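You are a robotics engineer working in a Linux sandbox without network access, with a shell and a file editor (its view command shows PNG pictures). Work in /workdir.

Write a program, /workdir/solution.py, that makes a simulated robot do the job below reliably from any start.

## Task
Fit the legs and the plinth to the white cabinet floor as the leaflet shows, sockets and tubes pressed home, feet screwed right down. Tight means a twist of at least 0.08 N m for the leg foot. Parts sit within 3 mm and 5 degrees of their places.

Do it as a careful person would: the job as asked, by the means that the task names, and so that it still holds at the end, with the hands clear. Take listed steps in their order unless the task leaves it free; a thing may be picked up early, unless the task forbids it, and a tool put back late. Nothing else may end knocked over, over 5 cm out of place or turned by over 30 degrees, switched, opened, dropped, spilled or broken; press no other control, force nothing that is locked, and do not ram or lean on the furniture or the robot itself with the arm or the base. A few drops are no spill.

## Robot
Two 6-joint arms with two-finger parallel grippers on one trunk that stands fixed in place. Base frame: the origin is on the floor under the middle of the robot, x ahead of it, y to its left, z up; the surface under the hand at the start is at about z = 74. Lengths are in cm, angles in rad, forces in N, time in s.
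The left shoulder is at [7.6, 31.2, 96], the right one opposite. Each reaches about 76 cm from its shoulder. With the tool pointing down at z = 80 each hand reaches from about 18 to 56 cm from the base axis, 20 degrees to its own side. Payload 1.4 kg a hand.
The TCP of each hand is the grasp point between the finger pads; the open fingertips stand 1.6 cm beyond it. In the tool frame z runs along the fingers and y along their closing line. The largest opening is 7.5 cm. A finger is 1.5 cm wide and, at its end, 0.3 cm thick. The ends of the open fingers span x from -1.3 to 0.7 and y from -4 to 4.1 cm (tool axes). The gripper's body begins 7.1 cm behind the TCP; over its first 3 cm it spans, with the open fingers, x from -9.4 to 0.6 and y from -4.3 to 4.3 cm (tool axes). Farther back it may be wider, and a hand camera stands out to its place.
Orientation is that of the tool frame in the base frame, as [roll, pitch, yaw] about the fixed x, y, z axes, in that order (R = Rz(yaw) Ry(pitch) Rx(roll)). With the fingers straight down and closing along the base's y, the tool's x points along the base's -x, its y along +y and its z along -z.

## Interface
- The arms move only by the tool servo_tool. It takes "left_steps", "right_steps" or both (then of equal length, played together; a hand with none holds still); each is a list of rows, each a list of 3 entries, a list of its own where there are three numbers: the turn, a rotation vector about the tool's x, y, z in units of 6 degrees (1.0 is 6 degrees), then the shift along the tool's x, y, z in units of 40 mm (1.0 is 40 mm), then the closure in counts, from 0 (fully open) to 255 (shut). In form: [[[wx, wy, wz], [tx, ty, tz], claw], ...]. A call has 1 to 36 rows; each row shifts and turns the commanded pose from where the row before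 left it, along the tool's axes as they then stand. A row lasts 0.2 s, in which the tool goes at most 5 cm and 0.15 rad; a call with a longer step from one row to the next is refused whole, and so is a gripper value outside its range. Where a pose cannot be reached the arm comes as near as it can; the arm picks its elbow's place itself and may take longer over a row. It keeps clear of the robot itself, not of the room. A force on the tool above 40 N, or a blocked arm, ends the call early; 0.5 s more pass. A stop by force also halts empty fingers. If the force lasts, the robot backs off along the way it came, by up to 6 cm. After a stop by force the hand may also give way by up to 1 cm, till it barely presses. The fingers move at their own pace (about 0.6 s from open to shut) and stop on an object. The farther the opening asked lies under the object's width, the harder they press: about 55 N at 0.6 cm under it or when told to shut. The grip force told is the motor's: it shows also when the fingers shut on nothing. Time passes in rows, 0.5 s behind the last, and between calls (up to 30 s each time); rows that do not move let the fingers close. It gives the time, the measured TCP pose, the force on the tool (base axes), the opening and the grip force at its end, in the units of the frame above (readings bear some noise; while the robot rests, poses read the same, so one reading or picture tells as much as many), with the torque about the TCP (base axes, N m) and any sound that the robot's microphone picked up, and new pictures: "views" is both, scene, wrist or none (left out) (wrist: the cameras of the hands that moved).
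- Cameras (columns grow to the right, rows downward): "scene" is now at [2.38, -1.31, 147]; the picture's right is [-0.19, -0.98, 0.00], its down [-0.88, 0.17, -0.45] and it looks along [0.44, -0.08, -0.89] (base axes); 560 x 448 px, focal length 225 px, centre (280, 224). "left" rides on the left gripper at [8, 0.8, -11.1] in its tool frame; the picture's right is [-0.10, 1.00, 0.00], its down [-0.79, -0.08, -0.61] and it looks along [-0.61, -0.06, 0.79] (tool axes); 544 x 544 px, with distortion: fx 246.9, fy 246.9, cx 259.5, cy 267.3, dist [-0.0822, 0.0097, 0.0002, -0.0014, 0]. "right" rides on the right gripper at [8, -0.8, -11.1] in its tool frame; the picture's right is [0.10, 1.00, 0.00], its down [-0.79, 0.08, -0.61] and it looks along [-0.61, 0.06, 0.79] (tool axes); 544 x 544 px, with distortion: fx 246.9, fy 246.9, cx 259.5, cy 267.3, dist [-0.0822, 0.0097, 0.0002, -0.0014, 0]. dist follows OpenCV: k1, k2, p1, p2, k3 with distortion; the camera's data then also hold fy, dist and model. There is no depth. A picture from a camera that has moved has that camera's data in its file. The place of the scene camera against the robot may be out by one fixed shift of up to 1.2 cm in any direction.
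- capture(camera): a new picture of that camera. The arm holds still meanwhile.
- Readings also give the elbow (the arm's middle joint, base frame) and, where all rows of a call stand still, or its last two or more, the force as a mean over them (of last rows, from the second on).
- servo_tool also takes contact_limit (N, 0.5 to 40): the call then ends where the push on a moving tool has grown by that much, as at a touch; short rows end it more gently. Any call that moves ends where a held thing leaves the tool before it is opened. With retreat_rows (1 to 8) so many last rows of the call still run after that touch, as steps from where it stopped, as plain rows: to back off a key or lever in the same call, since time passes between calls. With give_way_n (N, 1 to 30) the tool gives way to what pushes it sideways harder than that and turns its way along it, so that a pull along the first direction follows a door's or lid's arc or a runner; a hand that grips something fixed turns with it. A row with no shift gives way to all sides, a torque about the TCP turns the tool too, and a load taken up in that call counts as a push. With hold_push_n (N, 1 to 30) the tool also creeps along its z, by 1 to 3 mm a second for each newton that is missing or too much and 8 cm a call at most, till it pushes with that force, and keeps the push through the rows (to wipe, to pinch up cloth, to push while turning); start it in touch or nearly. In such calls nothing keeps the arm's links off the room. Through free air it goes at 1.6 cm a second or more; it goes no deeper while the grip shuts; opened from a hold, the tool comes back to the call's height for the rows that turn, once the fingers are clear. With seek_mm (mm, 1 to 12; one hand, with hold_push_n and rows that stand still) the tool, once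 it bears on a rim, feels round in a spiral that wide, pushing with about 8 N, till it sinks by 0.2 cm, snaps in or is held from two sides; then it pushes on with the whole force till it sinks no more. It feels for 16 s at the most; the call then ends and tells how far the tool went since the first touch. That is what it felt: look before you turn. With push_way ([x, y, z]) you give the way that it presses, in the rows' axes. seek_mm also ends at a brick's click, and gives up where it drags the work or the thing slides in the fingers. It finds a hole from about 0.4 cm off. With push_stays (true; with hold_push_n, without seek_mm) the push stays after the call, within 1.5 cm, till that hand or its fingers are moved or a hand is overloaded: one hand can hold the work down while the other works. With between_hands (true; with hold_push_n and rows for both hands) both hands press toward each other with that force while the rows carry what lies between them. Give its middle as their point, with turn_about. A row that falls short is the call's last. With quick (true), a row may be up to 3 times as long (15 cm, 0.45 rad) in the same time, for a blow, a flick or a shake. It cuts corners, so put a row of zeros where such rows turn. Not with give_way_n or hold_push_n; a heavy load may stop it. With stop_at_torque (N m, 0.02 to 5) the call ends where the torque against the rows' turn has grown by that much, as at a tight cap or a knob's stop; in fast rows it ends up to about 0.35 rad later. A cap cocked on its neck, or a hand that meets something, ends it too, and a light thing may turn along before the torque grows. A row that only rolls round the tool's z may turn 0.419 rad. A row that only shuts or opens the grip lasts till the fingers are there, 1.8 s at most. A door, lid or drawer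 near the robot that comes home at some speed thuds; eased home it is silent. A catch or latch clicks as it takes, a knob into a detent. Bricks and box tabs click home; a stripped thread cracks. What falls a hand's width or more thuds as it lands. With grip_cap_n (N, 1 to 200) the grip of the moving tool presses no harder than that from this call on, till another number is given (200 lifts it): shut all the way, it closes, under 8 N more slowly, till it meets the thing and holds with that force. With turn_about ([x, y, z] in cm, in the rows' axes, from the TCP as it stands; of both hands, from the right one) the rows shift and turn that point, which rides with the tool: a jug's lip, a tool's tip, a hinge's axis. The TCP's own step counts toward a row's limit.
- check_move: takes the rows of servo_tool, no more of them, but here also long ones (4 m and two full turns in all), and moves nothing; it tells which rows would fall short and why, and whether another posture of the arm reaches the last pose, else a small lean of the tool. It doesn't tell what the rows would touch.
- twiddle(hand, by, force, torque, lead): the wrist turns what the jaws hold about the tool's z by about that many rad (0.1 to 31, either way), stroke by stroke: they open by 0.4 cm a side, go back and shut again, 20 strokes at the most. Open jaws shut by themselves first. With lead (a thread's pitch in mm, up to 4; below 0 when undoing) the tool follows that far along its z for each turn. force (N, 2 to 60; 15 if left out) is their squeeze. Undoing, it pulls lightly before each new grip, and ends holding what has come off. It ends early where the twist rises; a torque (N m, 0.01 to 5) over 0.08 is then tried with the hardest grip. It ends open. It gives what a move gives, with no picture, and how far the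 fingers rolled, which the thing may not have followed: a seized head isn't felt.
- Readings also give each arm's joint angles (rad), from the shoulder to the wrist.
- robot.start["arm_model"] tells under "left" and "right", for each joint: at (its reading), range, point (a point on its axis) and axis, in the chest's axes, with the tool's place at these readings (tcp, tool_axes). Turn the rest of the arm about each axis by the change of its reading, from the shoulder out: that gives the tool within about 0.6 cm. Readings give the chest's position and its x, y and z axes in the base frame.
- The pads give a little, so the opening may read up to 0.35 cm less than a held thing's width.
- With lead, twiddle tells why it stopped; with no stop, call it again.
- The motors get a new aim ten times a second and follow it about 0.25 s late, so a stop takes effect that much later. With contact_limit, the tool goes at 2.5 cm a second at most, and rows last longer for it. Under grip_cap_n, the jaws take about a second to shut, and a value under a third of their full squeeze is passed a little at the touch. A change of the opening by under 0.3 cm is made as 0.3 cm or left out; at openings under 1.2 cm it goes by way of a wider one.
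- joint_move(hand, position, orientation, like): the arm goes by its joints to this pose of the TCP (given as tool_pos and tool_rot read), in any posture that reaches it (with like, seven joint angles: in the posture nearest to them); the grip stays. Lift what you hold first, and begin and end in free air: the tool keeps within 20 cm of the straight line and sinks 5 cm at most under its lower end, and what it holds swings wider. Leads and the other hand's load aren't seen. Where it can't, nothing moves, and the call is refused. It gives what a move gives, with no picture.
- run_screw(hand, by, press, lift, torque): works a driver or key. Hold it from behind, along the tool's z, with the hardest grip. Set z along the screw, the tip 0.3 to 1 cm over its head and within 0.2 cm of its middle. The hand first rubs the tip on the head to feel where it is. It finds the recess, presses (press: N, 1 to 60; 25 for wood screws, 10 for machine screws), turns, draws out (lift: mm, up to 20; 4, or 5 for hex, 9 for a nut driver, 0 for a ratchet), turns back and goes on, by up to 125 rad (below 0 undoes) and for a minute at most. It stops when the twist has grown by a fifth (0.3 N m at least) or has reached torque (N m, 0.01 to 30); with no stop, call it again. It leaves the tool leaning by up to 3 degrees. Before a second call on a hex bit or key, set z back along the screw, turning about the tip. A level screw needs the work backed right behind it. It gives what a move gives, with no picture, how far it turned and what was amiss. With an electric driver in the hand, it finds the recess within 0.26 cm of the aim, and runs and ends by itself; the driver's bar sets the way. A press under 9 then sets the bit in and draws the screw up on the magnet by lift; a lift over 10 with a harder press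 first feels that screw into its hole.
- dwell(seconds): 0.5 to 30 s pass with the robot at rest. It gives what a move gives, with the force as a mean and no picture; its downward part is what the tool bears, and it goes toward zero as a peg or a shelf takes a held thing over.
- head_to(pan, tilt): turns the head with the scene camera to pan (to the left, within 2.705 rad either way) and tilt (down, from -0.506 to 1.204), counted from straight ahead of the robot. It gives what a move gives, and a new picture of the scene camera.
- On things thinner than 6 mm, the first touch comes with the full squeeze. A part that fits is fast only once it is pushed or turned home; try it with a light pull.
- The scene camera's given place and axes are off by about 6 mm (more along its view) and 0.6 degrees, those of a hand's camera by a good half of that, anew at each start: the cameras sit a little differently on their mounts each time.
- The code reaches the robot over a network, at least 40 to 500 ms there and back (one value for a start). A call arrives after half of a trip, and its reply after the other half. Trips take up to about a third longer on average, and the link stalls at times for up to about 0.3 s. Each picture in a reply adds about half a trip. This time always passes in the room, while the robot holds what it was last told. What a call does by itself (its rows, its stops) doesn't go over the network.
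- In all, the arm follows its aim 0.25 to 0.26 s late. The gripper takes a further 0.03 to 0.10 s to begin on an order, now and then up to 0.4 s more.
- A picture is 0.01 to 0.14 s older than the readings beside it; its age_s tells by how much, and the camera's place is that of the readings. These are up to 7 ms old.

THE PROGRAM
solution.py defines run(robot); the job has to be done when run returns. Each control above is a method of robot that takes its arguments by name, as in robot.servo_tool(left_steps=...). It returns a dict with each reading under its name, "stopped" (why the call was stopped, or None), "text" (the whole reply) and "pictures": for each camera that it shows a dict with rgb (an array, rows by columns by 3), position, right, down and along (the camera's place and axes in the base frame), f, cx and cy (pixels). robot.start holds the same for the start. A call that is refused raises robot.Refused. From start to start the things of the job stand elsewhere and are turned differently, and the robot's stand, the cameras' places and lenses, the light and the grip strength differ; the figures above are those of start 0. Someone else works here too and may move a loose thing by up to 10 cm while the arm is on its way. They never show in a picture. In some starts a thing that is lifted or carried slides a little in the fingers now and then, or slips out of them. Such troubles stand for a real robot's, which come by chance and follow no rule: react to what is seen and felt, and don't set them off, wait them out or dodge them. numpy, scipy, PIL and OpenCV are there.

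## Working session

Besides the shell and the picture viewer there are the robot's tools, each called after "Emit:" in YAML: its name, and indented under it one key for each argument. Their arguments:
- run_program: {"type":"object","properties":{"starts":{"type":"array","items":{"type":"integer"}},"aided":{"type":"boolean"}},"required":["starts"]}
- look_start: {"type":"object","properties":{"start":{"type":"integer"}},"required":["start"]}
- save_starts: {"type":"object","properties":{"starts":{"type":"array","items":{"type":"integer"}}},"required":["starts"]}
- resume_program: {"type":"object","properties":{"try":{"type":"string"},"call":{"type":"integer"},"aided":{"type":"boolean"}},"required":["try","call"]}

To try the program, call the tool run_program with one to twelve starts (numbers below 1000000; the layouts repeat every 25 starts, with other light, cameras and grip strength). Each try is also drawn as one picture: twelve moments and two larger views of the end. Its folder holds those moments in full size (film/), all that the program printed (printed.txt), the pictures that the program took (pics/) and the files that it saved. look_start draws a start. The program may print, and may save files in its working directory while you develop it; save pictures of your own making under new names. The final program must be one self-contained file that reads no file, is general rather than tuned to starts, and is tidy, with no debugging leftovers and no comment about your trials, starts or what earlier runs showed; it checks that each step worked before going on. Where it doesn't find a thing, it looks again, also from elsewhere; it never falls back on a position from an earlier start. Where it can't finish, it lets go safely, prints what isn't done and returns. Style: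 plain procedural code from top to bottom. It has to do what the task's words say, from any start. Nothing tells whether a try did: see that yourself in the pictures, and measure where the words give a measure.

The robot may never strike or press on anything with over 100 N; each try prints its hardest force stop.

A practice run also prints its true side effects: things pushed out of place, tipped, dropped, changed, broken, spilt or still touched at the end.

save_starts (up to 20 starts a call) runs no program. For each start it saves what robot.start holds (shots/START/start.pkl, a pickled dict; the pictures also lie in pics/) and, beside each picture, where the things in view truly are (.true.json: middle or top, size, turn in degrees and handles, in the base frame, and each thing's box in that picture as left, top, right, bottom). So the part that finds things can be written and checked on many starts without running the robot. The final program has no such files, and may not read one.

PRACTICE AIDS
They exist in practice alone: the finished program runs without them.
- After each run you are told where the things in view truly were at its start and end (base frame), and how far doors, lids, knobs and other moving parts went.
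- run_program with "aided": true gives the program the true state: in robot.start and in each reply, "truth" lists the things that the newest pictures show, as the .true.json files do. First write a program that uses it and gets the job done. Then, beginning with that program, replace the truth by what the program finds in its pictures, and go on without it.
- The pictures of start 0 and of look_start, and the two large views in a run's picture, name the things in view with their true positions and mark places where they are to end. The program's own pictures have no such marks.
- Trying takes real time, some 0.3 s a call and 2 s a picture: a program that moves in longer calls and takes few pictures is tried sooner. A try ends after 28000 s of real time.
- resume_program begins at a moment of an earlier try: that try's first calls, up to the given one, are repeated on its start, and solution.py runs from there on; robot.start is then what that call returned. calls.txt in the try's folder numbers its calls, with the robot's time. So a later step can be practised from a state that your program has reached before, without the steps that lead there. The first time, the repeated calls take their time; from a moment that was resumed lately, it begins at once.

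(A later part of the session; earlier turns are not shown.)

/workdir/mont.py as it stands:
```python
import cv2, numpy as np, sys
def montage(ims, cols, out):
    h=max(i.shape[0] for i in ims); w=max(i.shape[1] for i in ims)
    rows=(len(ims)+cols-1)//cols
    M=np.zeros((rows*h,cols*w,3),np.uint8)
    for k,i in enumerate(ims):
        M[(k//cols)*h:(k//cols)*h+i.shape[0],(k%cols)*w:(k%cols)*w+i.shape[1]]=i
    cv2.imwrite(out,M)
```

```bash
cd /workdir && ls runs/053_start159 && ls runs/053_start159/pics | grep png | tail -120 | tr '\n' ' ' && sed -n '540,620p' runs/053_start159/calls.txt | cut -c1-150; cat pm.py
```

```text
calls.txt
film
film.png
pics
printed.txt
solution.py
112_right.png 120_right.png 123_left.png 130_left.png 138_left.png 143_right.png 150_right.png 157_right.png 161_left.png 170_left.png 179_left.png 184_left.png 191_left.png 199_left.png 203_left.png 213_left.png 222_left.png 225_right.png 232_right.png 247_right.png 249_right.png 255_right.png 260_right.png 263_right.png 269_right.png 287_right.png 305_right.png 333_right.png 335_right.png 342_right.png 348_right.png 359_right.png 364_right.png 370_right.png 375_right.png 380_right.png 386_right.png 391_right.png 397_right.png 403_right.png 406_right.png 412_right.png 419_right.png 429_right.png 434_right.png 440_right.png 445_right.png 450_right.png 456_right.png 461_right.png 466_right.png 472_right.png 475_right.png 481_right.png 487_right.png 497_right.png 502_right.png 507_right.png 512_right.png 518_right.png 523_right.png 528_right.png 534_right.png 539_right.png 542_right.png 548_right.png 554_right.png 564_right.png 569_right.png 574_right.png 579_right.png 585_right.png 590_right.png 595_right.png 601_right.png 607_right.png 610_right.png 617_right.png 621_right.png 624_right.png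 626_right.png 629_left.png 631_left.png 636_left.png 637_right.png 645_scene.png 647_right.png 649_right.png 652_left.png 656_scene.png 658_right.png 661_left.png 663_left.png 667_scene.png 669_right.png 672_left.png 676_scene.png 678_left.png 680_left.png 682_left.png 686_scene.png 688_right.png 691_left.png 693_left.png 697_scene.png 699_right.png 701_right.png 704_left.png 708_scene.png 710_right.png 713_left.png 715_left.png 719_scene.png 721_right.png 723_right.png 726_left.png 730_scene.png 732_left.png 734_left.png 736_left.png 540 1536.7 s servo_tool
541 1543.5 s servo_tool
542 1544.9 s servo_tool
543 1545.7 s joint_move
544 1546.5 s joint_move
545 1549.8 s servo_tool
546 1552.6 s servo_tool
547 1556.1 s servo_tool
548 1557.5 s servo_tool
549 1558.3 s joint_move
550 1559.1 s joint_move
551 1564.3 s servo_tool
552 1566.2 s servo_tool
553 1567.2 s joint_move
554 1573.4 s servo_tool
555 1576.7 s servo_tool
556 1578.2 s servo_tool
557 1580.2 s servo_tool
558 1582.0 s servo_tool
559 1582.9 s joint_move
560 1589.1 s servo_tool
561 1592.7 s servo_tool
562 1594.3 s servo_tool
563 1595.7 s servo_tool
564 1598.0 s servo_tool
565 1600.4 s servo_tool
566 1601.2 s joint_move
567 1607.0 s servo_tool
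568 1608.1 s joint_move
569 1613.9 s servo_tool
570 1621.5 s servo_tool
571 1622.3 s joint_move
572 1629.0 s servo_tool
573 1630.0 s joint_move
574 1633.4 s servo_tool
575 1635.0 s joint_move
576 1641.6 s servo_tool
577 1642.5 s joint_move
578 1648.5 s servo_tool
579 1649.3 s servo_tool
580 1650.3 s servo_tool
581 1652.0 s servo_tool
582 1653.2 s servo_tool
583 1654.6 s servo_tool
584 1655.8 s servo_tool
585 1661.4 s servo_tool
586 1667.0 s servo_tool
587 1667.1 s capture
588 1668.8 s joint_move
589 1674.6 s servo_tool
590 1675.6 s joint_move
591 1680.4 s servo_tool
592 1685.3 s servo_tool
593 1686.1 s joint_move
594 1692.1 s servo_tool
595 1694.1 s servo_tool
596 1695.3 s servo_tool
597 1700.9 s servo_tool
598 1701.0 s capture
599 1702.6 s joint_move
600 1708.2 s servo_tool
601 1713.4 s servo_tool
602 1714.2 s joint_move
603 1719.4 s servo_tool
604 1720.5 s joint_move
605 1724.9 s servo_tool
606 1726.8 s servo_tool
607 1728.0 s servo_tool
608 1732.5 s servo_tool
609 1732.6 s capture
610 1735.7 s joint_move
611 1742.3 s servo_tool
612 1748.8 s servo_tool
613 1749.6 s joint_move
614 1755.6 s servo_tool
615 1757.3 s servo_tool
616 1758.5 s servo_tool
617 1764.2 s servo_tool
618 1764.2 s capture
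619 1765.7 s joint_move
620 1771.2 s servo_tool
import sys,cv2,glob
from mont import montage
run=sys.argv[1]; size=int(sys.argv[2]); cols=int(sys.argv[3]); ims=[]
for n in sys.argv[4:]:
    for f in sorted(glob.glob(f'runs/{run}/pics/{n}*.png')):
        im=cv2.imread(f); im=cv2.resize(im,(size,size*im.shape[0]//im.shape[1]),interpolation=cv2.INTER_AREA)
        cv2.putText(im,f.split('/')[-1][:-4],(4,16),0,0.5,(0,255,255),1); ims.append(im)
montage(ims,cols,'v/a.png')
```

```bash
cd /workdir && python3 pm.py 053_start159 400 4 610 617 621 624 626 629 631 636 637 645 647 649
```

```text
(no output)
```

View /workdir/v/a.png

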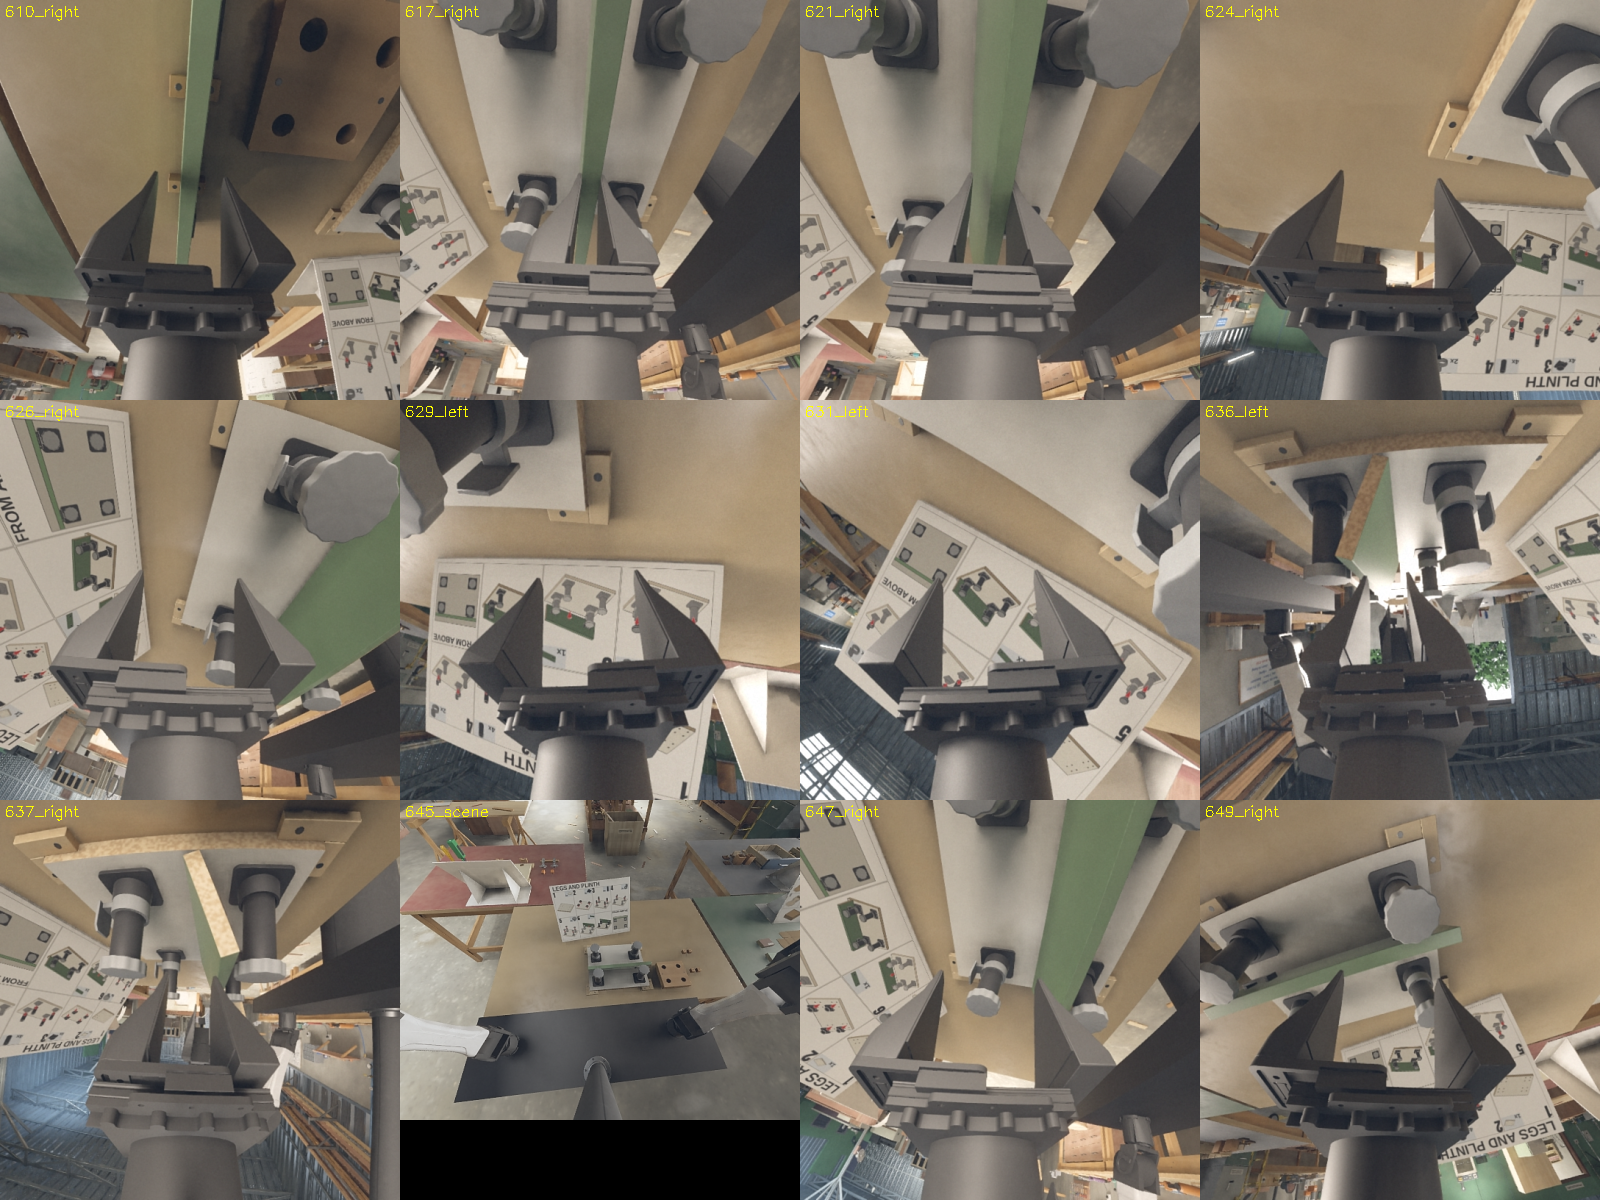

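```bash
cd /workdir && cat src/j_hand.py && sed -n '548,567p' runs/053_start159/calls.txt | cut -c1-150 | tr '\n' ';'; cat runs/053_start159/printed.txt | head -20
```

```text
# ---------------------------------------------------------------- handling parts

def load_pose(arm):
    return tool_pose(arm) @ arm.grip


def holds(arm):
    return abs(arm.opening + 0.08 - arm.width) < min(0.4, arm.width / 2)


def take(plan):
    """Pick a part up as planned; False if a close look calls for a new plan.

    A far part is drawn nearer as it is lifted, so that it stays in reach if it falls.
    """
    arm, thing, before = plan.arm, plan.thing, plan.thing.pose
    print(f'take {thing.kind.name} {middle(thing).round()} {arm.name} slant {lean(plan.pick @ DOWN) / DEG:.0f} moves {plan.moves} cost {plan.cost:.0f}' + (f' W{plan.width} lie {lean(thing.pose) / DEG:.0f}>{lean(plan.place) / DEG:.0f} at {spot(plan.place).round()} gap-open {plan.opening:.1f}' if plan.width in (1.2, 2.0, 5.8) or lean(thing.pose) > 1.8 else ''))  #D
    ready_fingers(arm, plan.opening)
    travel(arm, shift(HOVER * Z) @ plan.pick, picture=True)
    if not close_look(arm, thing):
        return False
    change = step_to(before, thing.pose)[3:]
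    if thing.kind.symmetry > 4:
        change -= before[:3, 2] * (before[:3, 2] @ change)
    pick = shift(middle(thing)) @ turn(change) @ shift(-spot(before, thing.kind.middle)) @ plan.pick
    if np.isinf(strain(arm, pick, HOVER)):
        return False
    thing.balked = plan.width
    land(arm, pick, height=HOVER)
    close_in(arm, pick)
    set_fingers(arm, 0, 4)
    print(f'  shut {arm.opening}', mmdeg(step_to(pick, tool_pose(arm))))  #D
    job.things.remove(thing)
    arm.width = plan.width
    arm.grip = arm.first_grip = nudged(np.eye(4), step_to(np.eye(4), inv(tool_pose(arm)) @ pick) * [1, 0, 1, 0, 1, 0]) @ plan.grip
    if not holds(arm):
        set_fingers(arm, plan.opening, 3)
        raise Setback(f"the fingers missed the {thing.kind.name}")
    arm.load, thing.balked = thing, 0.0
    backward = -pick[:3, 2] * [1, 1, 0] * (norm(to_shoulder(thing)) > 62)
    follow(arm, upward_path(arm, HOVER, Z + backward), rest=0)
    return True


def let_go(arm, rise=HOVER):
    """Open the fingers and draw the hand up, ready for a picture."""
    thing = arm.load
    thing.pose, arm.load = load_pose(arm), None
    job.things.append(thing)
    set_fingers(arm, arm.width + 1.3, 3)
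    follow(arm, upward_path(arm, rise), picture=True)


def hold_over(arm, place, rise):
    """Carry the load to this height over a place, and see how it sits in the fingers."""
    travel(arm, shift(rise * Z) @ place @ inv(arm.grip), picture=True)
    if not holds(arm):
        raise Setback(f"the {arm.load.kind.name} slipped in the fingers")
    look_in_hand(arm)


def put_down(arm, place):
    thing = arm.load
    land(arm, place @ inv(arm.grip), 0.2)
    let_go(arm)
    thing.pose = place


def set_aside(arm):
    """Put the load down wherever that is easiest."""
    follow(arm, upward_path(arm, 2), rest=0)
    for any_lie in (False, True):
        places = PLINTH_STANDS if arm.load.kind is PLINTH else way_stations(arm.load, any_lie)
        poses, arm.width = places @ inv(arm.grip), arm.opening + 0.08
        costs = with_crowding(strain(arm, poses, HOVER), arm, poses, arm.width + 1.3, all_but(arm.load))
        if np.isfinite(costs.min()):
            break
    hold_over(arm, places[costs.argmin()], HOVER)
    put_down(arm, places[costs.argmin()])


def drag_nearer(plan):
    """Move a far part with the fingertips, and find it again."""
    arm, thing, before = plan.arm, plan.thing, middle(plan.thing)
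    print(f'drag {thing.kind.name} {before.round()} by {(spot(plan.poses[-1]) - spot(plan.poses[0]))[:2].round()} turn {step_to(np.eye(4), plan.motion)[5] / DEG:.0f} slant {lean(plan.poses[0] @ DOWN) / DEG:.0f} opening {plan.opening} cost {plan.cost:.0f}')  #D
    ready_fingers(arm, max(plan.opening, 3))
    travel(arm, shift(HOVER * Z) @ plan.poses[0], picture=True)
    if close_look(arm, thing):
        shifts = shift(middle(thing) - before + np.outer(np.arange(0, 1, 0.1), unit(spot(arm.shoulder) - before) * [1, 1, 0]))
        poses = shifts[np.isfinite(strain(arm, shifts @ plan.poses[0], HOVER)).argmax()] @ plan.poses
        arm.claw = closure(plan.opening)
        land(arm, poses[0], height=HOVER)
        if not plan.rolls:
            close_in(arm, poses[0])
        print('    landed', mmdeg(step_to(poses[0], tool_pose(arm))), arm.motor)  #D
        path = posture(arm, np.concatenate([nudged(a, np.outer([1 / 3, 2 / 3, 1], step_to(a, b)))
                                            for a, b in zip(poses, poses[1:])]), -0.1)
        job.squeeze = 10
        set_fingers(arm, 0, 4)
        print('    pinched', arm.opening)  #D
        follow(arm, path[~np.isnan(path[:, 0])], rest=1)
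        job.squeeze = 200
        set_fingers(arm, plan.opening)
        thing.pose = plan.motion @ thing.pose
        follow(arm, upward_path(arm, HOVER), rest=0)
        print('    dragged', versus(thing.kind, thing.pose))  #D
        survey([], (before + 2 * middle(thing)) / 3, 11)


def bring(kind, goals, allowed=True):
    """Bring one of the loose parts of a kind over one of the goals; gives the arm and that goal."""
    candidates = [thing for thing in loose(kind) if norm((middle(thing) - spot(goals[0]))[:2]) < 6] or loose(kind)
    for _ in range(16):
        plans = [plan_carry(thing, goals, kind.grasps.fitting & allowed) for thing in candidates]
        drags = [plan_drag(thing) for thing in candidates] if all(plan.cost > TOUCH_COST for plan in plans) else []
        plan = min(plans + drags, key=lambda plan: plan.cost, default=Record(cost=np.inf))
        if np.isinf(plan.cost):
            raise Setback(f"there is no {kind.name} that can be taken")
        candidates = [plan.thing]
        if plan in drags:
            drag_nearer(plan)
            candidates = loose(kind)
        elif take(plan):
            hold_over(plan.arm, plan.place, kind.entry + 2 if plan.moves == 1 else HOVER)
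            if plan.moves == 1:
                print(f'  hover slant {lean(tool_pose(plan.arm) @ DOWN) / DEG:.0f} v{DEV.n - 1} q', plan.arm.motor)  #D
                return plan.arm, plan.place
            put_down(plan.arm, plan.place)
    raise Setback(f"the {kind.name} can't be brought to its place")


def rake_nearer(arm):
    """Roll a tube that lies beyond the fingertips nearer, under another one that is held by its end."""
    end_on = (TUBE.grasps.poses[:, 2, 2] < -0.999) & (TUBE.grasps.poses[:, 2, 3] > 7)
    bring(TUBE, way_stations(loose(TUBE)[0]), np.outer([other is arm for other in job.arms], end_on))
    if not loose(TUBE):
        raise Setback("the far leg tube is not in sight")
    tube = loose(TUBE)[0]
    first, last = plan_rake(arm, tube)
    travel(arm, shift(HOVER * Z) @ first)
    land(arm, first, height=HOVER)
    print('    landed', mmdeg(step_to(first, tool_pose(arm))), arm.motor)  #D
    follow(arm, posture(arm, nudged(first, np.outer(eased(16), step_to(first, last))), -0.1), rest=1, press=1.5)
    print('    ended', mmdeg(step_to(last, tool_pose(arm))), arm.motor)  #D
    tube.pose = shift((spot(last) - spot(first)) * [0.5, 0.5, 0]) @ tube.pose
    follow(arm, upward_path(arm, HOVER), rest=0)
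    set_aside(arm)
    survey([], middle(tube), 11)
    print('    raked', versus(TUBE, tube.pose))  #D


def secure_last_tube():
    """While there is still another tube to rake with, see that the fingertips can get at the last one."""
    while len(loose(TUBE)) == 2 and job.rakings < 4:
        far = max(loose(TUBE), key=lambda tube: norm(to_shoulder(tube)))
        if norm(to_shoulder(far)) < 72 or plan_drag(far).cost < 35:
            return
        job.rakings += 1
        rake_nearer(nearest_arm(far))


def push(arm, forces, point, pose=None, picture=False):
    """Press down at a point of the tool, with one force a row, on the way to a pose."""
    q = arm.q if pose is None else posture(arm, pose, -0.05)
    q = np.where(np.isnan(q), arm.q, q)
    commands = []
    for force in forces:
        arm.effort = effort_for(arm, q, force, point)
        commands.append(motor_command(arm, q, np.clip((q - arm.q) / 0.005, -1, 1), arm.effort))
    picture = picture or DEV.pics  #D
    send(arm, commands, picture)


def best_aim(misses, stretch):
    """The shift from its reckoned place at which a hole most likely is, after these misses."""
    grid = plane_grid(*[np.linspace(-0.5, 0.5, 41)] * 2, 0).reshape(-1, 3)
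    chance = (1 + (norm(grid, axis=1) / 0.13) ** 2) ** -2.5
    for miss in misses:
        chance *= 1 - 0.85 * np.exp(-(norm((grid - np.linalg.solve(stretch, miss))[:, :2], axis=1) / 0.09) ** 2)
    return stretch @ grid[chance.argmax()]


548 1557.5 s servo_tool;549 1558.3 s joint_move;550 1559.1 s joint_move;551 1564.3 s servo_tool;552 1566.2 s servo_tool;553 1567.2 s joint_move;554 1573.4 s servo_tool;555 1576.7 s servo_tool;556 1578.2 s servo_tool;557 1580.2 s servo_tool;558 1582.0 s servo_tool;559 1582.9 s joint_move;560 1589.1 s servo_tool;561 1592.7 s servo_tool;562 1594.3 s servo_tool;563 1595.7 s servo_tool;564 1598.0 s servo_tool;565 1600.4 s servo_tool;566 1601.2 s joint_move;567 1607.0 s servo_tool;Setback with plinth board 1: the plinth is not where it should be
Setback with plinth board 1: there is no plinth board that can be taken
Setback with plinth board 1: there is no plinth board that can be taken
Setback with plinth board 1: there is no plinth board that can be taken
Setback with plinth board 1: there is no plinth board that can be taken
Setback with plinth board 1: there is no plinth board that can be taken
Setback with plinth board 1: there is no plinth board that can be taken
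Setback with plinth board 1: there is no plinth board that can be taken
Setback with plinth board 1: there is no plinth board that can be taken
Setback with plinth board 1: there is no plinth board that can be taken
Not done: plinth board 1
```

```bash
cd /workdir && cat src/c_motion.py && cat src/d_parts.py
```

```text
# ---------------------------------------------------------------- driving the joints

def closure(opening):
    return int(np.clip(round(255 * (1 - opening / 7.5)), 0, 255))


def command_rows(last, commands):
    """Turns and shifts of the tool for a run of motor commands, and the command after each; long steps are split up."""
    rows = []
    for command in commands:
        pieces = 1
        while True:
            between = np.linspace(last, command, pieces + 1)
            poses = joint_frames(between)[:, 6]
            steps = inv(poses[:-1]) @ poses[1:]
            turns = Rotation.from_matrix(steps[:, :3, :3]).as_rotvec()
            if norm(turns, axis=1).max() < 0.145 and norm(spot(steps), axis=1).max() < 4.8:
                break
            pieces += 1
        rows += zip((turns / (6 * DEG)).tolist(), (spot(steps) / 4).tolist(), between[1:])
        last = command
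    return rows


def take_up_command(arm):
    """Set the commanded pose, which strays from its reckoning over many rows, to where the tool is."""
    command = np.clip(arm.motor, LOWEST, HIGHEST)
    T = arm.root @ joint_frames(command)[6]
    try:
        reply = job.robot.joint_move(
            hand=arm.name, position=spot(T).tolist(), like=arm.reply[arm.name + "_joint angles"],
            orientation=Rotation.from_matrix(T[:3, :3]).as_euler("xyz").tolist())
    except job.robot.Refused:
        print('    refused')  #D
        return
    arm.command, arm.effort = command, np.zeros(6)
    read_arm(arm, reply)


def harmless(stop, arm, aim):
    """Whether a stop came only from the arm's trailing its aim, or from fingers that were to hold nothing."""
    trailing = "blocked" in stop and "on something" not in stop
    return (trailing or ("left the tool" in stop and not arm.load)) and abs(aim - arm.motor).max() < 0.15


def play(moves, picture=False):
    """Send each of these arms its run of motor commands; the runs are played together."""
    while any(map(len, moves.values())):
        runs = {arm: command_rows(arm.command, np.clip(commands, LOWEST, HIGHEST)) for arm, commands in moves.items()}
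        count = max(map(len, runs.values()))
        for rows in runs.values():
            rows += [([0, 0, 0], [0, 0, 0], rows[-1][2])] * (count - len(rows))
        steps = {arm.name + "_steps": [[w, t, arm.claw] for w, t, _ in rows[:36]] for arm, rows in runs.items()}
        reply = job.robot.servo_tool(**steps, views="wrist" if picture and count <= 36 else "none",
                                     grip_cap_n=job.squeeze)
        job.heard += str(reply.get("heard") or "")
        stop = reply["stopped"]
        done = min([count, 36] + [int(row) for row in re.findall(r"in row (\d+)", stop or "")])
        if stop or "out of reach" in reply["text"]: stop_note(reply, count)  #D
        for arm, rows in runs.items():
            arm.command = rows[done - 1][2]
            read_arm(arm, reply)
            trace(arm, rows[:36])  #D
            if stop:
                arm.command = arm.motor
            if stop or "out of reach" in reply["text"]:
                take_up_command(arm)
        if stop and not all(harmless(stop, arm, rows[done - 1][2]) for arm, rows in runs.items()):
            raise Setback(f"a move was {stop}")
        moves = {arm: [command for _, _, command in rows[done:]] for arm, rows in runs.items()}


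def send(arm, commands, picture=False):
    play({arm: commands}, picture)


def motor_command(arm, q, way, effort):
    """The command that brings the joints to q, moving them this way against their friction."""
    torque = weight_torque(q) - effort
    lag = FRICTION + LOAD_FRICTION * abs(torque) + np.where(way > 0, arm.lag[0], arm.lag[1])
    return q - arm.errors[:6] - arm.errors[18:24] * torque + way * (lag + arm.errors[24:]) + effort / STIFFNESS


def effort_for(arm, q, force, point=(0, 0, 1)):
    """Joint torques that bear the load and press down at a point of the tool, as far as they may."""
    effort = (arm.thrust - force * Z) @ shoulder_pose(arm)[:3, :3] @ joint_rates(q, point)[:3] / 100
    effort /= max(abs(effort / STIFFNESS).max() / MOST_LEAD, 1)
    if arm.load:
        effort += joint_rates(q, spot(arm.grip, arm.load.kind.middle))[2] * arm.load.kind.weight / 100
    return effort


def path_commands(arm, path, rest, press=0):
    """Motor commands from a run's first posture on, and how far each joint goes at last without turning back."""
    commands, last, run = [], path[0], np.zeros(6)
    for q in list(path[1:]) + [path[-1]] * rest:
        step = (q - last) * (abs(q - last) > 1e-4)
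        last, run = q, np.where(step * run < 0, step, run + step)
        arm.effort = effort_for(arm, q, press)
        commands.append(motor_command(arm, q, np.sign(run), arm.effort) + DAMPING * step / ROW_TIME)
    return np.array(commands), run


def follow_together(paths, rest=2, picture=False, press=0):
    """Take each of these arms along its run of postures, one a row: through free air, or pressing down."""
    runs = {arm: path_commands(arm, np.vstack([arm.q, path]), rest, press) for arm, path in paths.items()}
    play({arm: commands for arm, (commands, _) in runs.items()}, picture)
    for arm, (_, run) in runs.items() if rest >= 2 and not press else ():
        short = np.clip((paths[arm][-1] - arm.q) * np.sign(run), -0.01, 0.01)
        telling = (abs(run) > 0.008) | (short > 0)
        arm.lag = np.clip(arm.lag + 0.5 * short * telling * np.array([run > 0, run < 0]), -0.02, 0.02)


def follow(arm, path, **options):
    follow_together({arm: path}, **options)


def eased(rows):
    """Shares of a way, row by row, that start and end gently."""
    t = np.arange(1, rows + 1) / rows
    return t * t * (3 - 2 * t)


def straight_path(arm, goal, rows):
    start = tool_pose(arm)
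    path = posture(arm, nudged(start, np.outer(eased(rows), step_to(start, goal))), 0.0)
    if np.isnan(path[-1]).any():
        raise Setback("a pose is out of reach")
    return path[~np.isnan(path).any(1)]


def nearest_path(arm, goal, rows):
    """Straight to a tool pose; where that is beyond easy reach, the hand turns a little rather than fall short."""
    low, high = LOWEST + arm.errors[:6], HIGHEST + arm.errors[:6]
    low[2] = STRETCHED - 0.2
    start, path = tool_pose(arm), [np.clip(arm.q, low, high)]
    for T in nudged(start, np.outer(eased(rows), step_to(start, goal))):
        path.append(least_squares(lambda q: step_to(tool_pose(arm, q), T) * [1, 1, 1, 3, 3, 3],
                                  path[-1], bounds=(low, high)).x)
    return np.array(path[1:])


def upward_path(arm, rise, way=Z):
    """Up by this much; the fingers slant outward rather than the arm should stretch."""
    start, path = tool_pose(arm), [arm.q]
    slants = np.outer(np.arange(0, 45, 0.5) * DEG, unit(np.cross(spot(start) - spot(arm.shoulder), Z)))
    for lift in eased(int(rise / 1.2) + 2) * rise:
        postures = posture(arm, nudged(shift(lift * way) @ start, np.c_[0 * slants, slants]), -0.03)
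        path += list(postures[postures[:, 2] > min(arm.q[2], STRETCHED) - 0.01][:1])


def land(arm, goal, beyond=0.0, height=1.2):
    """Come down exactly on a tool pose from a height, and aim this far beyond it.

    The hand halts half way, with every joint on its way there, to see how far they lag.
    """
    q, above = posture(arm, shift(np.outer([0, height], Z)) @ goal, 0)
    if np.isnan(q + above).any():
        raise Setback("a pose is out of reach")
    way = np.where(q < above, -1, 1)
    run_up = way * np.maximum(RUN_UP - abs(q - above), 0)
    approach = q - np.outer([1, 0.85, 0.65, 0.5, 0.45], q - above) - np.outer([1, 0.8, 0.5, 0.33, 0.25], run_up)
    for _ in range(2):
        hop = upward_path(arm, max(goal[2, 3] + 0.85 * height - tool_pose(arm)[2, 3], 0))
        shares = eased(int(norm(spot(tool_pose(arm, hop[-1])) - spot(goal) - 0.85 * height * Z) / 0.8) + 2)
        follow(arm, np.vstack([hop[2:], hop[-1] + np.outer(shares, approach[0] - hop[-1]), approach]))
        if np.all((arm.q - q) * way < 0.15 * RUN_UP):
            break
    heights = np.r_[height / 3, height / 4, np.arange(height / 8, -beyond, -0.3), -beyond]
    path = posture(arm, shift(np.outer(heights, Z)) @ goal, -0.05)
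    send(arm, path[~np.isnan(path[:, 0])] + arm.command - arm.q)


def close_in(arm, goal):
    """Make up for what a landing fell short by, as it does far out."""
    for _ in range(2):
        short = norm(spot(goal) - spot(tool_pose(arm)))
        if short > (1.0 if arm.q[2] > STRETCHED else 1.6):
            raise Setback("something is in the way of the fingers")
        if short > 0.3:
            print('    short', mmdeg(step_to(goal, tool_pose(arm))))  #D
            send(arm, [arm.command + 0.8 * (posture(arm, goal, 0) - arm.q)] * 2)


def swing_path(start, goal):
    poses = joint_frames(np.linspace(start, goal, 9))[:, 6]
    steps = np.array([step_to(a, b) for a, b in zip(poses, poses[1:])])
    rows = int(max(8 * norm(steps[:, :3], axis=1).max() / 4.0, 8 * norm(steps[:, 3:], axis=1).max() / 0.125,
                   abs(goal - start).max() / 0.16)) + 3
    speeds = np.minimum(np.minimum(np.arange(1, rows + 1), np.arange(rows, 0, -1) - 0.3), 3)
    return start + np.outer(np.cumsum(speeds) / speeds.sum(), goal - start)


def set_fingers(arm, opening, rows=2, picture=False):
    arm.claw = closure(opening)
    send(arm, [arm.command] * rows, picture)


# ---------------------------------------------------------------- shapes
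# A shape is a table of upright prisms: middle (3), half sizes (3), corner radius, bore radius.

def rod(radius, bottom, top, bore=0.0, x=0.0, y=0.0):
    return [x, y, (bottom + top) / 2, radius, radius, (top - bottom) / 2, radius, bore]


def box(xs, ys, zs, corner=0.0):
    spans = np.array([xs, ys, zs], float)
    return [*spans.mean(1), *abs(spans[:, 1] - spans[:, 0]) / 2, corner, 0.0]


def distance(shape, points):
    """Signed distance of points from a shape."""
    x, y, z = (abs(points[..., k, None] - shape[:, k]) for k in range(3))
    u, v = x - shape[:, 3] + shape[:, 6], y - shape[:, 4] + shape[:, 6]
    side = np.where((u > 0) & (v > 0), np.sqrt(u * u + v * v), np.maximum(u, v)) - shape[:, 6]
    if shape[:, 7].any():
        side = np.where(shape[:, 7] > 0, np.maximum(side, shape[:, 7] - np.sqrt(x * x + y * y)), side)
    up = z - shape[:, 5]
    return np.where((side > 0) & (up > 0), np.sqrt(side * side + up * up), np.maximum(side, up)).min(-1)


def blocked(shape, points, eye):
    """Which of the lines from points to the eye pass through the shape."""
    start = points[:, None] - shape[:, :3]
    way = unit(eye - points)[:, None] + 1e-9
    walls = (np.array([-1, 1])[:, None, None, None] * (shape[:, 3:6] - 0.02) - start) / way
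    enter = np.maximum(walls.min(0).max(-1), 0)
    leave = np.minimum(walls.max(0).min(-1), norm(eye - points, axis=1)[:, None])
    flat = np.sum(way[..., :2] ** 2, -1)
    nearest = -np.sum(start[..., :2] * way[..., :2], -1) / flat
    beside = np.sum(start[..., :2] ** 2, -1) - nearest ** 2 * flat

    def length_within(radius):
        half = np.sqrt(np.maximum(radius ** 2 - beside, 0) / flat)
        return np.maximum(np.minimum(leave, nearest + half) - np.maximum(enter, nearest - half), 0)

    outer = norm(shape[:, 3:5] - shape[:, 6:7], axis=1) + shape[:, 6] - 0.02
    rounded = (shape[:, 6] > 0) & (shape[:, 6] < shape[:, 3])
    return (length_within(outer - 0.15 * rounded) - length_within(shape[:, 7] + 0.02) > 0.03).any(1)


def ticks(low, high, gap):
    count = max(int(round(abs(high - low) / gap)), 1)
    return low + (np.arange(count) + 0.5) * (high - low) / count


def sharp_edges(shape, gap):
    """Points and directions (6) along the outer edges of a shape."""
    edges = []
    for index, (x, y, z, a, b, h, corner, bore) in enumerate(shape):
        rim, own = [], []
        for sign in (-1, 1):
            if corner < a:
                rim += [[t, sign * b, 1, 0] for t in ticks(corner - a, a - corner, gap)]
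                rim += [[sign * a, t, 0, 1] for t in ticks(corner - b, b - corner, gap)]
            if corner == 0:
                own += [[x + sign * a, y + s * b, t, 0, 0, 1] for s in (-1, 1) for t in ticks(z - h, z + h, gap)]
        for radius, u, v in ((corner, a - corner, b - corner), (bore, 0, 0)):
            for angle in ticks(0, 2 * np.pi, gap / radius) if radius else ():
                c, s = np.cos(angle), np.sin(angle)
                rim.append([np.sign(c) * u + radius * c, np.sign(s) * v + radius * s, -s, c])
        own = np.array(own + [[x + u, y + v, level, c, s, 0] for u, v, c, s in rim for level in (z - h, z + h)])
        others = np.delete(shape, index, 0)
        edges.append(own[distance(others, own[:, :3]) > 0.01] if len(others) else own)
    return np.vstack(edges)


def outline(kind, eye):
    """The edges and contours of a part that an eye sees, in the part's own frame."""
    edges = [kind.edges]
    for x, y, z, a, _, h, corner, _ in kind.shape:
        away = np.hypot(eye[0] - x, eye[1] - y)
        if corner == a < away:
            levels = ticks(z - h, z + h, kind.gap)
            for angle in np.arctan2(eye[1] - y, eye[0] - x) + np.array([-1, 1]) * np.arccos(a / away):
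                edges.append([x + a * np.cos(angle), y + a * np.sin(angle), 0, 0, 0, 1]
                             + np.outer(levels, [0, 0, 1, 0, 0, 0]))
    edges = np.vstack(edges)
    return edges[~blocked(kind.shape, edges[:, :3], eye)]


def rims(prism, bore=False):
    """Points round the lower and the upper rim of a prism, or of its bore."""
    angles = ticks(0, 2 * np.pi, np.pi / 8)
    ways = np.c_[np.cos(angles), np.sin(angles), 0 * angles]
    rim = prism[7] * ways if bore else np.sign(ways) * (prism[3:6] - prism[6]) + prism[6] * ways
    return prism[:3] + np.array([rim - prism[5] * Z, rim + prism[5] * Z])


def make_kind(name, pieces, gap=0.25, rough=0.0, berth=1.3, **facts):
    """gap: the spacing of the points along its edges; rough: how far its true edges stray from them."""
    shape = np.array(pieces, float)
    low, high = (shape[:, :3] - shape[:, 3:6]).min(0), (shape[:, :3] + shape[:, 3:6]).max(0)
    return Record(name=name, shape=shape, gap=gap, rough=rough, berth=berth, edges=sharp_edges(shape, gap), low=low, high=high,
                  middle=(low + high) / 2, size=norm(high - low) / 2, height=high[2], **facts)


# ---------------------------------------------------------------- the parts and the bench

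TABLE_HEIGHT = 74.0
FLOOR_TOP = 1.8
FLOOR_HALF = np.array([13.0, 15.0])
LEGS = np.array([[5.2, -10.5, 0], [5.2, 10.5, 0], [-8.5, -10.5, 0], [-8.5, 10.5, 0]])
PEGS = [(x, y) for x in (-2.1, 2.1) for y in (-2.1, 2.1)]
HOLES = np.array([leg + [x, y, FLOOR_TOP] for leg in LEGS for x, y in PEGS])
HOLE_RADIUS = 0.4
PITCH = 0.3


def pinches(heights, depth, sides=24):
    """Tool poses that pinch a part across its axis, from so many sides and at all slants."""
    height, around, slant = (a.ravel() for a in np.meshgrid(heights, np.arange(sides) / sides, np.arange(72) * 5))
    return (shift(np.outer(height, Z)) @ turn(Z, around * 2 * np.pi) @ turn(Y, slant * DEG)
            @ shift([0.1 + 0.4 * depth, 0, depth - 0.85]))


def edge_grips():
    """Tool poses that take the plinth by its upper edge."""
    along, slant, height = (a.ravel() for a in np.meshgrid(np.arange(-6, 7), np.arange(-50, 51, 5), [7.5, 8.5]))
    poses = shift(np.outer(along, Y) + np.outer(height, Z) + 0.8 * X) @ turn(X, slant * DEG)
    return [(poses @ turn(Z, side * 90 * DEG) @ DOWN, 1.6, (along / 2) ** 2 + height - 7.5, True) for side in (-1, 1)]


def face_grips():
    """Tool poses that take a lying foot's plate by its two faces, for where no finger fits beside it."""
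    around, roll = (a.ravel() * DEG for a in np.meshgrid(np.arange(135, 226, 7.5), [90, 270]))
    return turn(Z, around) @ shift([2.8, 0, 2.8]) @ turn(Y, -90 * DEG) @ turn(Z, roll) @ shift(0.1 * X)


def grasp_table(*sets):
    """Each set gives tool poses, the width they hold, their drawback and whether they can fit the part.

    Fingers that take a part by its faces need a wider opening, to come down past its overhang.
    """
    poses = np.concatenate([entry[0] for entry in sets])
    widths, drawbacks, fitting = (np.concatenate([np.broadcast_to(entry[k], len(entry[0])) for entry in sets])
                                  for k in (1, 2, 3))
    by_faces = abs(poses[:, 2, 1]) > 0.9
    return Record(poses=poses, widths=widths, drawbacks=drawbacks, fitting=fitting, by_faces=by_faces,
                  openings=widths + np.where(by_faces, 2.8, 1))


# home: height of a part's underside once it is fitted; entry: how far above that it first
# meets its seat; lies: lean and roll of the ways it can lie; rests: how many of these are
# safe to put it down in; symmetry: like turns about its axis.
SOCKET = make_kind(
    "leg socket", [rod(2.05, 1.25, 3.05, 1.75), box((-2.9, 2.9), (-2.9, 2.9), (0.85, 1.25), 0.7)]
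    + [rod(0.3, 0, 0.85, x=x, y=y) for x, y in PEGS],
    count=4, weight=0.3, home=0.95, entry=0.85, symmetry=4, lies=[(0, 0), (62, 0), (117, 0), (180, 0)], rests=1,
    grasps=grasp_table((pinches([2.35], 0), 4.1, 0, True), (pinches([1.05], 0, sides=4), 5.8, 25, False)))
TUBE = make_kind(
    "leg tube", [rod(1.6, 5.4, 8.4, 1.26), rod(1.6, 0.25, 5.4), rod(1.41, 0, 0.25)],
    count=4, weight=0.4, home=2.2, entry=1.8, symmetry=24, lies=[(0, 0), (90, 0), (180, 0)], rests=2,
    grasps=grasp_table((pinches([4.2, 5.6, 7.0], 0.25), 3.2, 0, True), (pinches([1.6], 0.25), 3.2, 0, False)))
CLIP = make_kind(
    "plinth clip", [rod(2.05, 0, 1.6, 1.65), box((1.9, 3.05), (-0.9, 0.9), (0, 0.4)),
                    box((3.05, 3.35), (-1.3, 1.3), (0, 3.4))],
    count=2, weight=0.1, home=4.0, entry=6.6, symmetry=1,
    lies=[(0, 0), (90, 0), (90, 76), (90, -76), (161, 180)], rests=1,
    grasps=grasp_table((pinches([1.25], 0), 4.1, 0, True),
                       (shift(3.2 * X) @ turn(Z, 90 * DEG) @ pinches([2.7], 0, sides=2), 0.3, 3, False)))
FOOT = make_kind(
    "leg foot", [rod(0.75, 0, 0.25), rod(1.0, 0.25, 2.2), rod(2.3, 2.2, 3.4)], rough=0.06,
    count=4, weight=0.3, home=8.4, entry=2.2, symmetry=24, lies=[(58, 0), (0, 0), (180, 0), (90, 0)], rests=2,
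    grasps=grasp_table((pinches([2.8], 0.6), 4.7, 0, True), (pinches([3.1], 0), 4.7, 3, True),
                       (face_grips(), 1.2, 2, False), (pinches([0.9], 0, sides=2), 2.0, 20, False)))
PLINTH = make_kind(
    "plinth board", [box((0, 1.6), (-15, 15), (0, 9.8))]
    + [box((-0.7, 0), (y - 2.05, y + 2.05), (3.0, 5.2)) for y in (-10.5, 10.5)], gap=0.4,
    count=1, weight=3.0, home=1.8, entry=2.65, symmetry=1, lies=[(0, 0)], rests=0, grasps=grasp_table(*edge_grips()))
SMALL_PARTS = [SOCKET, TUBE, CLIP, FOOT]
END_FOR_END = shift(TUBE.height * Z) @ turn(X, np.pi)

FLOOR = make_kind("cabinet floor", [box((-13, 13), (-15, 15), (0, FLOOR_TOP))], gap=2)
FLOOR_FACE = make_kind("floor's upper face", [box((-13, 13), (-15, 15), (FLOOR_TOP, FLOOR_TOP))], gap=0.8)
STOPS = make_kind("floor's stops", [box((9 * x, 15 * x), (11 * y, 17 * y), (0, 1.2))
                                    for x in (-1, 1) for y in (-1, 1)], gap=2)
BLOCK = make_kind("block", [[x, y, 1.5, 3, 3, 1.5, 0, 1.2] for x in (-4, 4) for y in (-4, 4)]
                  + [box((-7, 7), (-1, 1), (0, 3)), box((-1, 1), (-7, 7), (0, 3))], gap=0.5, symmetry=4)
RACK = make_kind("rack", [box((x - 0.75, x + 0.75), (y - 0.75, y + 0.75), (0, 2.5))
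                          for x in (-1.15, 2.75) for y in (-6, 6)])
LEAFLET = make_kind("leaflet", [box((0.68 * z, 19), (-21.5, 21.5), (max(z - 1.5, 0), z + 1.5))
                                for z in range(0, 28, 3)], gap=4, symmetry=1)
TRUNK = make_kind("robot's trunk", [box((-20, 15), (-41, 41), (87.5, 89))], gap=4, berth=3.0)


def make_thing(kind, pose):
    """seat: the leg it sits on; fast: pressed or screwed home; mouth: how sure a tube's open end is;
    balked: the width of a grasp that has failed on it."""
    return Record(kind=kind, pose=pose, seat=None, fast=False, mouth=0.0, balked=0.0, presses=0, stray=0.0)


def resting(kind, lie=(0, 0), step=15):
    """The poses of a part that lies this way on a top, with its middle over the origin."""
    T = turn(Y, lie[0] * DEG) @ turn(Z, lie[1] * DEG) @ shift(-kind.middle)
    yaws = np.arange(0, 360 if lie[0] % 180 else 360 / kind.symmetry, step)
    return turn(Z, yaws * DEG) @ shift(-Z * apply(T, kind.edges[:, :3])[:, 2].min()) @ T


def middle(thing):
    return spot(thing.pose, thing.kind.middle)
```

```bash
cd /workdir && python3 pm.py 053_start159 544 3 617 621 647 && cat src/a_head.py | sed -n 1,90p | grep -n "HOVER\|RUN_UP\|MOST_LEAD\|STRETCHED"; cat runs/053_start159/pics/617_right.json; echo; cat runs/053_start159/pics/621_right.json
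```

```text
{"position": [39.13, -21.34, 99.57], "right": [-0.9874, -0.1562, 0.0269], "down": [-0.1087, 0.7907, 0.6025], "along": [-0.1155, 0.5919, -0.7976], "f": 246.9, "cx": 259.5, "cy": 267.3, "fy": 246.9, "dist": [-0.0822, 0.0097, 0.0002, -0.0014, 0], "model": "radial", "age_s": 0.106}
{"position": [38.69, -22.16, 96.31], "right": [-0.9864, -0.153, 0.0604], "down": [-0.0914, 0.815, 0.5721], "along": [-0.1368, 0.5588, -0.818], "f": 246.9, "cx": 259.5, "cy": 267.3, "fy": 246.9, "dist": [-0.0822, 0.0097, 0.0002, -0.0014, 0], "model": "radial", "age_s": 0.088}
```

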